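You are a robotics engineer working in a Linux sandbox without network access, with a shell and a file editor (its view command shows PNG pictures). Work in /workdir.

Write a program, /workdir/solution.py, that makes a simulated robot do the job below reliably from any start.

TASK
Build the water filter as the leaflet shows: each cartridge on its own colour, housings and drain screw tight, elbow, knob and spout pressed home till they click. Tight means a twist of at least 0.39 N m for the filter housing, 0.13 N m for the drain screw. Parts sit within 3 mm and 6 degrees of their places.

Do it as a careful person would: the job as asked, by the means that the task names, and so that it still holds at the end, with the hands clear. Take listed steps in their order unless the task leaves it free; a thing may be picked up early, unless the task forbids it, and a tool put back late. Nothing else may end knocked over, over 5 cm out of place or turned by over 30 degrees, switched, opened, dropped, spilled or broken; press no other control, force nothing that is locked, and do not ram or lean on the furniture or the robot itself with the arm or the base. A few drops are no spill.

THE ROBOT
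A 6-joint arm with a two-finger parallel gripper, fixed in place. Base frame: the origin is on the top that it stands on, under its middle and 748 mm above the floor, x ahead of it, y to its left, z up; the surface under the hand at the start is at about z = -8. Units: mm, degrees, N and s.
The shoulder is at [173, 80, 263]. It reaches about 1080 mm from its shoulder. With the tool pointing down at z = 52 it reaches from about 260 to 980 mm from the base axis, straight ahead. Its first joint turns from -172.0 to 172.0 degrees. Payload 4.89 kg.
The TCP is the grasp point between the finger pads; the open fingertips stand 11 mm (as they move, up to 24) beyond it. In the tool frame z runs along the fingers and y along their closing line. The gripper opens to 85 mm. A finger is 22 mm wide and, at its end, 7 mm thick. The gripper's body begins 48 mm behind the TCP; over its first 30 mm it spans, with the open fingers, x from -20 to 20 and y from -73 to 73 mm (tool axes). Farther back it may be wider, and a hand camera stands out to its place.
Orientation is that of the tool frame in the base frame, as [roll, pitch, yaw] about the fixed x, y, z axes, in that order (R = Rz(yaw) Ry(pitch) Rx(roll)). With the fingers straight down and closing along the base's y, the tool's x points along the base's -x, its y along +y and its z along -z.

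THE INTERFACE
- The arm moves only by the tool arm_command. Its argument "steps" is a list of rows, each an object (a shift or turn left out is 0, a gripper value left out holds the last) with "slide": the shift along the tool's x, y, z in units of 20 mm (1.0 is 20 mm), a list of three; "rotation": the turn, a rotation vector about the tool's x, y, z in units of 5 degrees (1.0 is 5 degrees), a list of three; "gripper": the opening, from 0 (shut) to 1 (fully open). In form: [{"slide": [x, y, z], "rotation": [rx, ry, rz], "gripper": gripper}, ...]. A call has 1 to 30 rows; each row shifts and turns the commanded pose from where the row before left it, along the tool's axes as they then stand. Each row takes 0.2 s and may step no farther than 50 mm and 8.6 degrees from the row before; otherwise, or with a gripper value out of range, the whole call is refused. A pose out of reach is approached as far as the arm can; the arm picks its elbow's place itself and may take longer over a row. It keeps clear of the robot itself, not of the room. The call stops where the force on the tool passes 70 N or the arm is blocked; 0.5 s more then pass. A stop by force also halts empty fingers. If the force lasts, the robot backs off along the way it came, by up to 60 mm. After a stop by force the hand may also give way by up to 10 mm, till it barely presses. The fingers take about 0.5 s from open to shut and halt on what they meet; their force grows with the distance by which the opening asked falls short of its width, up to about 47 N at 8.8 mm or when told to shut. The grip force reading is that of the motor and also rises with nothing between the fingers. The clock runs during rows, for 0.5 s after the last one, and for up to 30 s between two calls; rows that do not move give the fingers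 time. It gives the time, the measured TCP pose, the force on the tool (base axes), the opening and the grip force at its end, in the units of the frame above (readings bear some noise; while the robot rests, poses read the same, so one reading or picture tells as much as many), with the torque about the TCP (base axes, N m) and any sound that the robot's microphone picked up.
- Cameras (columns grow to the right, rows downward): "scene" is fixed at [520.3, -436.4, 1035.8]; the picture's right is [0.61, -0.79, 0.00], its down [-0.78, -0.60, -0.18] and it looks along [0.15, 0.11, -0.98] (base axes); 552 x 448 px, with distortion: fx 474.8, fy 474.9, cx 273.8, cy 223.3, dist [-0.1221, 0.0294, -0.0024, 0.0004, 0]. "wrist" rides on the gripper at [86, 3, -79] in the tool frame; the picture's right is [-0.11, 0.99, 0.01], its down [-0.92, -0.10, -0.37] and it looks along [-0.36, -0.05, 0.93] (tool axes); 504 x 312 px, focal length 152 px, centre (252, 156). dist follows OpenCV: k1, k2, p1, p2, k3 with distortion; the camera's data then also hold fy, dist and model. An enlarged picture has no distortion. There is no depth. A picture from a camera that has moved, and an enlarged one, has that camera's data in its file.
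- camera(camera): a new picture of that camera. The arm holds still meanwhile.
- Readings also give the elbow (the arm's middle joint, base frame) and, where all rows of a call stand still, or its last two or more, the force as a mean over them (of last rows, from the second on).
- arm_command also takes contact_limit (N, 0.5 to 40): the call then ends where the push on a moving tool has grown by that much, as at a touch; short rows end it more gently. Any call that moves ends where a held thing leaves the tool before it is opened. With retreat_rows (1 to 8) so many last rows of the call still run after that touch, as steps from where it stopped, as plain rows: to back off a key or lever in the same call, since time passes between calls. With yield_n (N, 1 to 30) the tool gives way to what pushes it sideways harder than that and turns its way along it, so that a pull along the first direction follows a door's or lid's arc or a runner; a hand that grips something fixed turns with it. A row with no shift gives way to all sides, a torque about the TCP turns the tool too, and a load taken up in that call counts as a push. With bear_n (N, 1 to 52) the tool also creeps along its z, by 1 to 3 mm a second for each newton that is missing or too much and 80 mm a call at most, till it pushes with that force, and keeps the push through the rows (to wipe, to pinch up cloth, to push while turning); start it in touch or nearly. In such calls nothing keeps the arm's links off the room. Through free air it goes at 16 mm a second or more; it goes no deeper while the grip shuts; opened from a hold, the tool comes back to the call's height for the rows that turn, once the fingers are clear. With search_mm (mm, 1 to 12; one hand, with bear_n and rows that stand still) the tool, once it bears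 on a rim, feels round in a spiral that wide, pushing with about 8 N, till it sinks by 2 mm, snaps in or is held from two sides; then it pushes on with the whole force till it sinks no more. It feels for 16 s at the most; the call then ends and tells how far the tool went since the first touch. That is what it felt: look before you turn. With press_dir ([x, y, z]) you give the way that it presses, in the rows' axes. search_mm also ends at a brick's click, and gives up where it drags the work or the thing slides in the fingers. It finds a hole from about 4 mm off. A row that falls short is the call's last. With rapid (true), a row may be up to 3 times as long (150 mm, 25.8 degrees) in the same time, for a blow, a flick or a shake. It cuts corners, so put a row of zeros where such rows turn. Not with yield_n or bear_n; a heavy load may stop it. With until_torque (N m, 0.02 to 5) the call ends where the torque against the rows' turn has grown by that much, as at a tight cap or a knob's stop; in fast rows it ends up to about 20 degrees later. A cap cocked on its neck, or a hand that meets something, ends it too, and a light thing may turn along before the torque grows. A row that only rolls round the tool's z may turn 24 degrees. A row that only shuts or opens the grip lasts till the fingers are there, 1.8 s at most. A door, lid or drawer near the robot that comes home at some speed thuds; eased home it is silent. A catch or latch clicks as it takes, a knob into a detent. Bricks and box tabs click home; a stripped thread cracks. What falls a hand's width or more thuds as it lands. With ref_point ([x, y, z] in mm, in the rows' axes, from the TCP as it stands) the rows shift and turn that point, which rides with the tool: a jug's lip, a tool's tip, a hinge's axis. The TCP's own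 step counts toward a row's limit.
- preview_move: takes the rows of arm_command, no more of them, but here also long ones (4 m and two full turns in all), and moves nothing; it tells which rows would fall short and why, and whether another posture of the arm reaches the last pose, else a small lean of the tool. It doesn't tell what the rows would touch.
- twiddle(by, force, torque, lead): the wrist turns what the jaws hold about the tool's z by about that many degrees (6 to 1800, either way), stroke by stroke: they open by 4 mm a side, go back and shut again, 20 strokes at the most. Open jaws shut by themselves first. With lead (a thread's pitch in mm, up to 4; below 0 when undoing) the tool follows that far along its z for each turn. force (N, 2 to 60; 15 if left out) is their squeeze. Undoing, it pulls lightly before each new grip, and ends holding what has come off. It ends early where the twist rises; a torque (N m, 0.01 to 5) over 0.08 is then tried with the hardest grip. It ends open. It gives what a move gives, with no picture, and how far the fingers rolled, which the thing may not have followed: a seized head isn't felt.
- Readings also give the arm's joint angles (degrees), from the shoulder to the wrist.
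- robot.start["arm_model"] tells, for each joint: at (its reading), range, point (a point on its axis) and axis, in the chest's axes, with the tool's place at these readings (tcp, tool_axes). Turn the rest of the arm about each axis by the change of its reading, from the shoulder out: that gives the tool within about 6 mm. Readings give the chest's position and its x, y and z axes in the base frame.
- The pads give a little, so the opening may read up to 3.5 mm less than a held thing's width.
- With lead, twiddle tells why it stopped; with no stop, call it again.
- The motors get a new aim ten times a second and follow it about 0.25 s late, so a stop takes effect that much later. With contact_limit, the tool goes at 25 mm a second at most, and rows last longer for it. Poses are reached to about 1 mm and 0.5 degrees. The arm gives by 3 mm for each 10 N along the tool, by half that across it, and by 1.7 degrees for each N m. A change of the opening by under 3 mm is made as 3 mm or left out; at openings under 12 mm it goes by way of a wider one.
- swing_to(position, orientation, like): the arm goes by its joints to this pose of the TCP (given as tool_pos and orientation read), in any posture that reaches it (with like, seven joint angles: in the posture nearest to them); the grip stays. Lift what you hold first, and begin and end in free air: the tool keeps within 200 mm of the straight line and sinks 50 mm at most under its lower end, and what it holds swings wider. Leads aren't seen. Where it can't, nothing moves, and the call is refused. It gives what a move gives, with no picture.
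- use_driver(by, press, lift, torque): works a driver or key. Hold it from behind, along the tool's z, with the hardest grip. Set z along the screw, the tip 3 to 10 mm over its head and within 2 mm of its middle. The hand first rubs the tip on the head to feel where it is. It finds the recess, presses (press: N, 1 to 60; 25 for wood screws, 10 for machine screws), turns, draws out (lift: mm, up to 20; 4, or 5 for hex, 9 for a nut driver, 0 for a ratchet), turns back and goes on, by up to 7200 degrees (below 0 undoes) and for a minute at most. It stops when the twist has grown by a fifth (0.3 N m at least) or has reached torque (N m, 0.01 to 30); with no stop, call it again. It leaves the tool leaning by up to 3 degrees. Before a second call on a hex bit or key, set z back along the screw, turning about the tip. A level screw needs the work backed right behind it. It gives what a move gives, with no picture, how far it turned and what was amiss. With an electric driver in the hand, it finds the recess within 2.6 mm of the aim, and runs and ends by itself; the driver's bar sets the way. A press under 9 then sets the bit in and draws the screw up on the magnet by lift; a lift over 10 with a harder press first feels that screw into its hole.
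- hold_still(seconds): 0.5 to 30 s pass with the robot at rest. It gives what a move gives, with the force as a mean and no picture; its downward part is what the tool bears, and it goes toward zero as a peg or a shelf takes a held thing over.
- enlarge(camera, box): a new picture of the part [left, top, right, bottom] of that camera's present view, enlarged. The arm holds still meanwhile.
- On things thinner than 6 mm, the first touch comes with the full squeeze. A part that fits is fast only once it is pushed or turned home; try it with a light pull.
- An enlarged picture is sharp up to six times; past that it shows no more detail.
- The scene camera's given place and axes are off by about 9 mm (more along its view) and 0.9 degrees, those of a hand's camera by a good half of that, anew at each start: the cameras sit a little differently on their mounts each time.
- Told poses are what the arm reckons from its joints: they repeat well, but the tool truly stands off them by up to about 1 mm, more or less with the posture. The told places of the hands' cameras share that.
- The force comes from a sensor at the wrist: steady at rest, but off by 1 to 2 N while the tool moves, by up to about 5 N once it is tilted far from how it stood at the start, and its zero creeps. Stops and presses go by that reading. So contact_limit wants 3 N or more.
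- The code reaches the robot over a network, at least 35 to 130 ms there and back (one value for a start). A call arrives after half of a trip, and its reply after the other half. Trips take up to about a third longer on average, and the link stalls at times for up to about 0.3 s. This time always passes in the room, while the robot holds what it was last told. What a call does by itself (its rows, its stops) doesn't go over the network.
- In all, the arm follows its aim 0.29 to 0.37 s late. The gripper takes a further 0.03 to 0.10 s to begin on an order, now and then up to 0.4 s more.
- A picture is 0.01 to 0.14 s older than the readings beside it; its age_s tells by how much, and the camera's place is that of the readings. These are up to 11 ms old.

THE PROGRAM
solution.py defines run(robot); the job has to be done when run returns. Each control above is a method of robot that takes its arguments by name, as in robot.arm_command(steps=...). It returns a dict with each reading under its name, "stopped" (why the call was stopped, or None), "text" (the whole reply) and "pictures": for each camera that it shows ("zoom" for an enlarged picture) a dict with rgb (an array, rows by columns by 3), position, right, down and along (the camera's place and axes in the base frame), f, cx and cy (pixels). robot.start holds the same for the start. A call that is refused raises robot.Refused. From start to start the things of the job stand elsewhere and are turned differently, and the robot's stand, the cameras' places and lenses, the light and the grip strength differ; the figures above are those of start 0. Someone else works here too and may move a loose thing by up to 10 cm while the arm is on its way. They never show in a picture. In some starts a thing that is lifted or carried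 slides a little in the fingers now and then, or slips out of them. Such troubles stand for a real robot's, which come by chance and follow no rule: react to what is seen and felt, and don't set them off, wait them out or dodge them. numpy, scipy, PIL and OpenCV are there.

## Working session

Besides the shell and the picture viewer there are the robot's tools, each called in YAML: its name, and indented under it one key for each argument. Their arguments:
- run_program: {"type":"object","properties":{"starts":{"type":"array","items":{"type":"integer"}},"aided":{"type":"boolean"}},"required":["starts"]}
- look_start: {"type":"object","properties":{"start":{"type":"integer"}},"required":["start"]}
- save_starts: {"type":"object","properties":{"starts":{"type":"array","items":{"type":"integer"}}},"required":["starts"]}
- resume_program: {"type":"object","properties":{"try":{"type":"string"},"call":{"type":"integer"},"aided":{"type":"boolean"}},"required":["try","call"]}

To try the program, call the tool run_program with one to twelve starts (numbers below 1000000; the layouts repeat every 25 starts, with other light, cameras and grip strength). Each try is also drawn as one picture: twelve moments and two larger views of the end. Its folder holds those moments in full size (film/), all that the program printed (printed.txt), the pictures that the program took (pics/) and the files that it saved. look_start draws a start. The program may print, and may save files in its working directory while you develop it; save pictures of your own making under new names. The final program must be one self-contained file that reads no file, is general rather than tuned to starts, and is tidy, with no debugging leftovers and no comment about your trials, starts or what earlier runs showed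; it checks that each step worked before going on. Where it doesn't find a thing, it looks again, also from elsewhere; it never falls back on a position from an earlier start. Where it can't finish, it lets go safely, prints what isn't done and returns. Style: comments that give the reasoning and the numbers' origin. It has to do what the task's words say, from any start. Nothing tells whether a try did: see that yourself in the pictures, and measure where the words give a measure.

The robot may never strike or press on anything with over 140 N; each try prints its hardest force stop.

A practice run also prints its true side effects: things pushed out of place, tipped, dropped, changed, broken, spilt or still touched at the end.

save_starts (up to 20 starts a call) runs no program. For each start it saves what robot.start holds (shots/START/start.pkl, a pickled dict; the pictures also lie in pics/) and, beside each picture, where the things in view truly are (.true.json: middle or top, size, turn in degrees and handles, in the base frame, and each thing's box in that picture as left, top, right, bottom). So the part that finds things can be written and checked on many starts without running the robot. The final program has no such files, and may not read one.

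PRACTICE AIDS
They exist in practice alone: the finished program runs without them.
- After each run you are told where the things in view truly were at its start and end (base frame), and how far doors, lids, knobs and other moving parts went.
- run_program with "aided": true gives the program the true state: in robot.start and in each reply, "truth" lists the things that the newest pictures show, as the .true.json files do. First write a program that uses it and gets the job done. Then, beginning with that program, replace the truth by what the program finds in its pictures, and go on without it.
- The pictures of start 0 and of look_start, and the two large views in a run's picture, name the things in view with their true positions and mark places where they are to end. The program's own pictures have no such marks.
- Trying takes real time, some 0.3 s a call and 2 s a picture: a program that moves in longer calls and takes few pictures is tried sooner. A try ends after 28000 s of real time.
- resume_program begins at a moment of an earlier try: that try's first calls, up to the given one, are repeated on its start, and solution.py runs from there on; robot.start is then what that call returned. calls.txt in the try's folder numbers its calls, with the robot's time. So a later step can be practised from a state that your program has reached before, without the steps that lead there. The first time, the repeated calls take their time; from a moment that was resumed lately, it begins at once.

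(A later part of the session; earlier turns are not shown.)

```bash
cd /workdir; wc -l src/*.py; cat exp/dev.py; cat tmp/mem.txt | tail -5
```

```text
   247 src/a_geometry.py
   200 src/b_arm.py
    96 src/c_parts.py
   362 src/d_vision.py
   158 src/e_search.py
   174 src/f_bench.py
   302 src/g_plan.py
   188 src/h_scout.py
   388 src/i_job.py
  2115 total
import time as _time, traceback as _tb, pickle as _pk, sys as _sys
np.set_printoptions(precision=1, suppress=True, linewidth=200)
_S = dict(t=0.0, truth=[], calls=0)
def note(*a): print('%.0f #%d' % (_S['t'], _S['calls']), *a, flush=True)
class _Robot:
    def __init__(s, r): s.r, s.start, s.Refused = r, r.start, r.Refused
    def __getattr__(s, name):
        def call(**k):
            r = getattr(s.r, name)(**k); _S['calls'] += 1
            _S['t'] = r.get('time', _S['t'])
            if r.get('truth'): _S['truth'] = r['truth'] + _S['truth'][:30]
            if r.get('heard'): note('    HEARD', r['heard'])
            if r.get('stopped') and not any(w in k for w in ('contact_limit', 'until_torque')): note('    STOP', r['stopped'][:150])
            return r
        return call
_NAMES = {'white cartridge': 'sediment', 'black cartridge': 'carbon', 'orange cartridge': 'resin', 'knob': 'flow knob', 'base': 'filter base'}
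def _true(part, pose=None):
    pose = pose or part.pose
    pts = pose @ part.shape.skin; mid = pose @ part.shape.middle
    T = [t for t in _S['truth'] if _NAMES.get(part.kind.name, part.kind.name) in t['name']]
    if not T: return ''
    t = min(T, key=lambda t: round(dist(t['centre'], mid) / 30))
    return 'TRUE%s tilt %s' % (np.array(t['centre']) - mid, t['tilt'])
_run = run
def run(robot):
    log = []; old = Camera.tiles
    def tiles(s, low, high, zoom):
        _S['truth'] = []; first = _S['calls'] + 1
        sh = old(s, low, high, zoom); sh.number = len(log)
        log.append((sh.image.shape[0] // 312, sh.image.shape[1] // 504, s.arm.pose.p, s.arm.pose.R, s.arm.opening)); return sh
    Camera.tiles = tiles
    me = []; init = Fitter.__init__
    def _init(s, r): init(s, r); me.append(s)
    Fitter.__init__ = _init
    states = []
    def spy(name):
        f = getattr(Fitter, name)
        def g(s, *a, **k):
            b = s.bench; P = lambda p: p and (p.p, p.R); B = lambda x: x and (x.pose.p, x.pose.R, x.half)
            conv = lambda v: ('part', b.parts.index(v)) if v in b.parts else ('pose', P(v)) if isinstance(v, Pose) else ('shots', [x.number for x in v]) if isinstance(v, list) and v and isinstance(v[0], Shot) else ('v', v if isinstance(v, (int, float, tuple, str)) else None)
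            states.append(dict(name=name, call=_S['calls'], shot=len(log), args=[conv(v) for v in a], base=P(b.base), scale=b.scale, table=b.table, white=b.white, right_end=b.right_end, rack=B(b.rack), ridge=B(b.ridge), boards=[B(x) for x in b.boards],
                               parts=[(p.kind.name, P(p.pose), p.at, p.facing, p.seated, p.fast) for p in b.parts], tool=P(s.arm.pose), held=b.held and b.parts.index(b.held), hold=P(b.hold), q=s.arm.q, opening=s.arm.opening))
            return f(s, *a, **k)
        setattr(Fitter, name, g)
    for name in ('transfer', 'match', 'sight_hold', 'sight_base', 'install', 'find', 'screw_down', 'press_home'): spy(name)
    try: _run(_Robot(robot))
    except Exception: _tb.print_exc(file=_sys.stdout); raise
    finally:
        s = me[0]; note('END cpu %.0f' % _time.process_time())
        _pk.dump(dict(log=log, states=states, lens=(s.camera.lens.p, s.camera.lens.R), cal=(s.bench.base.p, s.bench.base.R, s.bench.scale, s.camera.correction)), open('log.pkl', 'wb'))
17:45:20 347 18
17:45:35 348 18
17:45:50 348 18
17:46:05 327 18
17:46:20 328 18
```

```bash
cd /workdir; cat src/i_job.py
```

```text
# --------------------------------------------------------------------------------------------------
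# The job.
# --------------------------------------------------------------------------------------------------

# The leaflet's steps 6 to 8: each fitting, its port, and its heading on the base.
FITTINGS = [(SCREW, PORTS[1], 0), (ELBOW, PORTS[0], 180), (KNOB, PORTS[2], 0), (SPOUT, PORTS[3], -90)]
# For each thread its pitch, and the twist to leave it at: well over the 0.39 and 0.13 N m asked.
THREADS = {HOUSING: (2.5, 0.56), SCREW: (1.5, 0.26)}


class Fitter(Scout):
    """Takes the parts to the base one by one and makes them fast."""

    def come_down(self, way):
        """Follow the way to its last pose, slowly enough to stop at a touch."""
        arm, goal = self.arm, way[-1]
        arm.unloaded()
        if arm.follow(way[:-1] + [goal.shifted(8 * unit(way[-2].p - goal.p))], contact_limit=8):
            arm.trim()
            arm.follow([goal], step=3, contact_limit=6)
        if arm.stopped and dist(arm.pose.p, goal.p) > 3:
            raise Blocked('something is in the way')

    def reach_for(self, part, tool, opening):
        """Bring the hand to a pose at the part, following the part if it is a little off."""
        planner, planned = self.planner, part.pose
        way = planner.way_out(tool, opening, Obstacles(self.bench.obstacles()), planner.hover(part, planned))[1]
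        self.travel(way[-1])
        if not (self.sight_base() if part.seated else self.glance(part)):
            raise Trouble('it is not where it was')
        if part.seated and part.kind.entry == PORT_TOP:
            self.glance(part, (1, 1, 0.3, 0.1, 0.1, 3))
        motion = part.pose @ planned.inverse()
        if abs(planned.z[2]) > 0.9 and part.kind.period < 360:
            motion = Pose(part.middle - planned @ part.shape.middle)
        if dist(motion @ tool.p, tool.p) > 6:
            raise Trouble('it has shifted')
        part.failed_grasps.append(tool)
        self.arm.grip(opening)
        self.come_down([motion @ pose for pose in way[::-1]])
        part.failed_grasps.pop()

    def pick(self, part, grasp):
        """Grip the part and lift it clear."""
        arm, bench = self.arm, self.bench
        flip = part.pose.inverse() @ grasp.tool @ grasp.hold
        self.reach_for(part, grasp.tool, grasp.opening)
        arm.grip(0)
        note('  gripped', arm.opening, '%.1f' % grasp.width, arm.force, arm.squeeze)  # DEV
        # The pads give by up to 3.5 mm.
        if abs(arm.opening - grasp.width) > 3.5:
            part.failed_grasps.append(grasp.tool)
            arm.grip(grasp.opening - RELEASE)
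            raise Trouble('the jaws missed it')
        # While the part still rests on something its height is known, so one view places it.
        part.pose = part.pose @ flip
        lean = 0.7 if abs(part.pose.z[2]) > 0.999 else 3
        self.glance(part, (3, 3, 0.4, lean, lean, 8))
        bench.held, bench.hold = part, arm.pose.inverse() @ part.pose
        # No part weighs more than 2 N, the base five times that.
        if not self.carry(part.pose.shifted(LIFT * UP), contact_limit=6) and arm.opening > grasp.width - 3.5:
            part.failed_grasps.append(grasp.tool)
            if dist(arm.pose.p, grasp.tool.p) < LIFT / 2:
                arm.bear(1)
                bench.held = None
                raise Trouble("it doesn't come up")

    def carry(self, *poses, **options):
        """Move the held part straight through the poses. False if that was stopped."""
        done = self.arm.follow([pose @ self.bench.hold.inverse() for pose in poses], **options)
        self.keep_track()
        return done

    def insert(self, part, goal):
        """Carry the held part over its seat and lower it into it, to the goal pose."""
        arm, bench, planner = self.arm, self.bench, self.planner
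        on_base, depth = bench.base.inverse() @ goal, part.scale * (part.kind.entry - part.kind.rest)
        for _ in range(4):
            above = (bench.base @ on_base).shifted((depth + LIFT) * UP) @ bench.hold.inverse()
            self.travel(above)
            self.sight_hold()
            if not self.sight_seat(part):
                continue
            goal = bench.base @ on_base
            tool = goal @ bench.hold.inverse()
            if planner.least_gap(tool, planner.body(arm.opening + RELEASE), Obstacles(bench.obstacles(part))) < -2.5:
                raise Trouble('held like this, it leaves the hand no room')
            if dist(tool.p[:2], above.p[:2]) < 10 and tool.angle_to(above) < 5 and self.lower(part, goal, depth):
                return
        raise Trouble("it won't go into its seat")

    def lower(self, part, goal, depth):
        """Lower the held part to the goal, feeling for the way where it catches. False if it stays caught."""
        arm = self.arm

        def left():
            self.keep_track()
            return part.pose.p[2] - goal.p[2]

        for height in (12, 7, 3):
            arm.trim()
            if not self.carry(goal.shifted((depth + height) * UP), contact_limit=6):
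                break
        note('  over', part.pose.p - goal.p)  # DEV
        for _ in range(3):
            # At 10 mm/s the arm's lag adds only some 10 N to a touch; down a tube it may go faster.
            for height, step in [(depth - 5, 2), (9, 5)] * int(depth > 20) + [(-4, 2)]:
                if height < left() and not arm.shift((height - left()) * UP, step=step, contact_limit=4):
                    break
            caught = left()
            note('  down', part.pose.p - goal.p, arm.force, arm.stopped and arm.stopped[:40])  # DEV
            if caught > 2.5 and part.kind is not RING:
                # It may slide off a chamfer. A spiral in its hole would drag the base along.
                arm.bear(7)
                if left() > max(caught - 2, 2.5):
                    arm.bear(8, search_mm=4)
                arm.bear(1)
                left()  # DEV
                note('  searched', part.pose.p - goal.p, arm.force)  # DEV
            if left() < 3:
                return True
            if left() > caught - 2:
                break
        arm.shift((depth + LIFT - left()) * UP, step=7)
        self.keep_track()
        return False

    def set_down(self, goal):
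        """Carry the held part to a pose on the table and lower it till it touches."""
        self.travel(goal.shifted(LIFT * UP) @ self.bench.hold.inverse())
        self.sight_hold()
        self.arm.trim()
        self.carry(goal.shifted(10 * UP), goal.shifted(-8 * UP), step=2, contact_limit=4)

    def let_go(self, part, opening):
        """Open the jaws that far and take the hand up and away from the part."""
        arm, planner = self.arm, self.planner
        opening = min(opening, FULL_OPENING)
        arm.grip(opening)
        arm.unloaded()
        self.bench.held = None
        height = planner.hover(part, part.pose) if part.pose else CLUTTER
        way = planner.way_out(arm.pose, opening, Obstacles(self.bench.obstacles()), height)[1]
        arm.follow(way[1:] + [FULL_OPENING])

    def transfer(self, part, move):
        """Make one move with the part, into its seat or aside."""
        note('  plan az %.0f tilt %.0f -> az %.0f tilt %.0f cost %.0f %.0f' % (heading(move.grasp.tool.y) + 90, np.degrees(np.arcsin(move.grasp.tool.x[2])), heading((move.goal @ move.grasp.hold.inverse()).y) + 90, np.degrees(np.arcsin((move.goal @ move.grasp.hold.inverse()).x[2])), move.grasp.cost, move.cost), move.goal.p)  # DEV
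        self.pick(part, move.grasp)
        if self.over_seat(part, move.goal):
            self.insert(part, move.goal)
        else:
            self.set_down(move.goal)
        self.let_go(part, self.arm.opening + RELEASE)

    def over_seat(self, part, pose):
        return part.at is not None and pose is not None and dist(pose.p[:2], self.bench.seat(part, 0).p[:2]) < 10

    def locate(self, part):
        """See where the part is, and whether that is in its seat and the right way round."""
        bench, kind = self.bench, part.kind

        def settled():
            height = kind.home if part.fast or kind is RING else kind.rest
            return Pose(bench.on_base(part.at, height), turn(UP * heading(part.pose.x)))

        expected = self.over_seat(part, part.pose)
        if expected:
            part.pose = settled()
        if not (expected and self.glance(part, SEATED) and self.sits(part)):
            if expected:
                self.sight_base()
                part.pose = settled()
            if part.fast:
                self.inspect(part)
            else:
                part.seated = False
                self.find(part)
        part.seated = part.fast or part.at is not None and self.sits(part)
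        if part.seated:
            part.proud = part.middle[2] - (bench.seat(part, kind.home) @ part.shape.middle)[2]
            note('  proud %.1f' % part.proud)  # DEV
            if kind is not RING:
                part.pose = settled()

    def sits(self, part):
        kind, seat = part.kind, self.bench.seat(part, part.kind.home if part.fast else part.kind.rest)
        off = seat.local(part.middle) - part.shape.middle
        lean = angle_between(part.pose.z * np.sign(part.pose.z[2]) if kind.two_ended else part.pose.z, UP)
        yaw = heading(seat.R.T @ part.pose.x) if kind.period == 360 else 0
        note('  sits', off, 'lean %.1f yaw %.1f' % (lean, yaw))  # DEV
        if kind is RING:
            return np.hypot(*off[:2]) < 5 and lean < 30
        foot = off if kind.two_ended else seat.local(part.pose.p)
        return np.hypot(*foot[:2]) < 3 and off[2] < 3 and lean < 6 and abs(yaw) < 3.5

    def tamp(self, part):
        """Push a ring that hangs on its boss down, with a fingertip on either side of the boss."""
        arm, bench = self.arm, self.bench
        opening = 2 * BOSS_RADIUS * bench.scale + 2.5
        tips = bench.on_base(part.at, PLATE_TOP + 5)
        poses = self.planner.rolls(tips + tip_length(opening) * UP, opening, Obstacles(bench.obstacles(part)))
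        # The jaws close along the ring's slope, so that one finger meets its highest point.
        tool = max(poses, key=lambda pose: abs(pose.y @ unit(part.pose.z * (1, 1, 0))) - pose.angle_to(arm.pose) / 900)
        self.reach_for(part, tool.shifted(28 * UP), opening)
        arm.shift(-30 * UP, step=3, contact_limit=8)
        note('  tamped', arm.pose.p - tool.p, arm.force)  # DEV
        arm.shift(3 * UP)
        self.let_go(part, opening + 3)

    def screw_down(self, part):
        """Turn the part down its thread stroke by stroke, and tighten it."""
        arm, bench, kind = self.arm, self.bench, part.kind
        pitch, twist = THREADS[kind]
        _, height, width, _ = kind.grips[0]
        width, opening = width * part.scale, width * part.scale + 8
        lowest = bench.on_base(part.at, kind.home + height - GRIP_DEPTH) + tip_length(width) * UP
        poses = self.planner.rolls(lowest, opening, Obstacles(bench.obstacles(part)))
        stroke = 5 * (len(poses) - 1)
        note('  stroke', stroke)  # DEV
        if stroke < 15:
            raise Trouble('no room to turn it')
        self.reach_for(part, poses[0].shifted(part.scale * (kind.rest - kind.home) * UP), opening)
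        first, idle = arm.q[5], arm.torque[2]

        def regrip(closed):
            arm.unloaded()
            back = arm.screwing(first - arm.q[5])[:-1] + [Pose(arm.pose.p, poses[0].R)] * 2
            arm.follow([opening] + back + [closed], swing=22)

        # A light grip slips at the thread's end, before the base turns or the thread strips.
        light, needed, turned = width - 1.8, 360 * (kind.rest - kind.home) / pitch, 0.0
        arm.grip(light)
        for _ in range(int(2 * needed / stroke) + 3):
            advance = min(pitch * part.scale * stroke / 360, arm.pose.p[2] - lowest[2])
            swing = 5 if kind is HOUSING and turned + stroke > 0.75 * needed else 15
            arm.follow(arm.screwing(stroke, advance), swing=swing, until_torque=twist / 3)
            turned += arm.q[5] - first
            note('  turned %.0f' % turned, arm.pose.p - lowest, arm.force, arm.torque[2], arm.opening, arm.squeeze, arm.stopped and arm.stopped[:40]) if kind is HOUSING or arm.stopped or turned % 360 < stroke else 0  # DEV
            if arm.stopped or arm.torque[2] > idle + twist / 3:
                regrip(0)
                part.fast = self.tighten(idle + twist, min(0.7 * stroke, 40), 12 * (kind is HOUSING))
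                if part.fast:
                    break
            regrip(light)
        self.let_go(part, opening)

    def tighten(self, twist, room, weight):
        """Turn on in small steps till the twist, read between them, is that high."""
        arm = self.arm
        # Leaning on the part holds the base against the twist; the arm gives 3 mm for 10 N.
        lean = 0.3 * weight * UP
        arm.shift(-lean)
        for _ in range(int(room / 2)):
            arm.follow(arm.screwing(2))
            note('    twist', arm.q[5], arm.torque[2], arm.force)  # DEV
            if arm.torque[2] > twist:
                return True
        arm.shift(lean)
        return False

    def press_home(self, part):
        """Press the part down till it clicks: the spout by its pipe, the others with the shut fingertips."""
        arm, planner, others = self.arm, self.planner, self.bench.obstacles(part)
        if part.kind is SPOUT:
            grasp = next(planner.picks(part, part.pose, planner.grasps(part, part.pose, SPOUT.grips[:1]), others), None)
            if grasp is None:
                raise Trouble('no way to grip it')
            self.reach_for(part, grasp.tool, grasp.opening)
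            arm.grip(0)
        else:
            poses = planner.rolls(part.pose @ ((2 * part.shape.middle[2] + tip_length(0)) * UP), 0, Obstacles(others))
            self.reach_for(part, poses[len(poses) // 2].shifted(5 * UP), 0)
            arm.shift(-10 * UP, step=2, contact_limit=4)
        # A push fit takes up to 49 N; the last pushes add to the 52 N that bearing gives at most.
        for force in (10, 25, 40, 52, 52, None, None, None):
            if force:
                arm.bear(force)
            else:
                arm.shift(-1.5 * UP)
            note('  press', force, arm.pose.p, arm.force, arm.heard)  # DEV
            part.fast = 'snap' in arm.heard or 'click' in arm.heard
            if part.fast:
                break
        arm.bear(1)
        self.let_go(part, arm.opening + STRADDLE * (part.kind is SPOUT))

    def recover(self, part, trouble):
        """Free the hand, and see how things stand now."""
        arm, bench = self.arm, self.bench
        arm.rest()
        if bench.held and arm.opening > 2:
            goal = self.planner.way_to_unload(part, Grasp(arm.pose, arm.pose @ bench.hold, arm.opening, 0))
            if goal:
                self.set_down(goal)
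            else:
                self.carry(part.pose.shifted(-400 * UP), contact_limit=4)
        if arm.opening < FULL_OPENING - 3 or isinstance(trouble, Blocked):
            self.let_go(part, arm.opening + RELEASE)
        if isinstance(trouble, Blocked):
            near = [other for other in bench.parts if other is not part and other.pose and not other.seated
                    and dist(other.middle[:2], arm.pose.p[:2]) < 200]
            self.sight_base()
            for other in near:
                self.find(other)
        self.locate(part)

    def work_on(self, part, step):
        """Repeat the step, which tells when there is no more to do, and get over any trouble. False if it fails."""
        trouble = None
        for _ in range(12):
            try:
                if trouble or not part.pose:
                    self.recover(part, trouble)
                    trouble = None
                if step(part):
                    return True
                self.locate(part)
            except Trouble as new:
                print(f'{part.kind.name}: {new}')
                trouble = new
        return False

    def install(self, part):
        kind = part.kind
        if not part.seated:
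            self.arm.heard = ''
            self.transfer(part, self.planner.next_move(part))
        elif kind in THREADS and not part.fast:
            self.screw_down(part)
        elif kind in (ELBOW, KNOB, SPOUT) and not part.fast:
            self.press_home(part)
        elif kind is RING and part.proud > 1.5:
            self.tamp(part)
        else:
            return part.proud < 3
        return False

    def move_clear(self, part):
        moves = self.planner.moves_aside(part) if self.planner.hemmed_in(part) else []
        if moves:
            self.transfer(part, moves[0])
        return not moves

    def steps(self):
        """The leaflet's steps: each kind of part, its place on the base and its heading there."""
        bench = self.bench
        # The hand mostly comes from the robot's side, so the farthest boss is served first.
        order = np.argsort([-np.linalg.norm(bench.on_base(at, 0)) for at in BOSSES])
        return [(row[boss], BOSSES[boss], 0) for row in ([RING] * 3, [TUBE] * 3, bench.discs, [HOUSING] * 3)
                for boss in order] + FITTINGS

    def build(self):
        """Take the steps in their order. Gives the names of the parts that are left."""
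        bench, steps = self.bench, self.steps()
        for number, (kind, at, facing) in enumerate(steps):
            loose = [part for part in bench.parts if part.at is None]
            # While only the rings are on, the hand still gets at what lies close by the base.
            for part in loose if number == 3 else ():
                if part.kind not in (TUBE, SPOUT):
                    self.work_on(part, self.move_clear)
            part = min((part for part in loose if part.kind is kind), key=self.planner.pick_cost)
            part.at, part.facing = at, facing
            note('PART', number, part.kind.name, part.at[0])  # DEV
            if not self.work_on(part, self.install):
                return [kind.name for kind, _, _ in steps[number:]]
        return []

    def stand_back(self):
        """Set down what may still be held, and lift the open hand clear."""
        arm, part = self.arm, self.bench.held
        arm.unloaded()
        if part:
            arm.shift(-400 * UP, contact_limit=4)
            part.pose = arm.pose @ self.bench.hold
            self.let_go(part, arm.opening + RELEASE)
        arm.follow(self.planner.rise(arm.aim, self.body(), 280) + [FULL_OPENING])


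def run(robot):
    fitter = Fitter(robot)
    try:
        fitter.survey()
        left = fitter.build()
        print('Not done: ' + ', '.join(left) if left else 'The water filter is built.')
    except Trouble as trouble:
        print(f'Nothing is done: {trouble}')
    fitter.stand_back()
```

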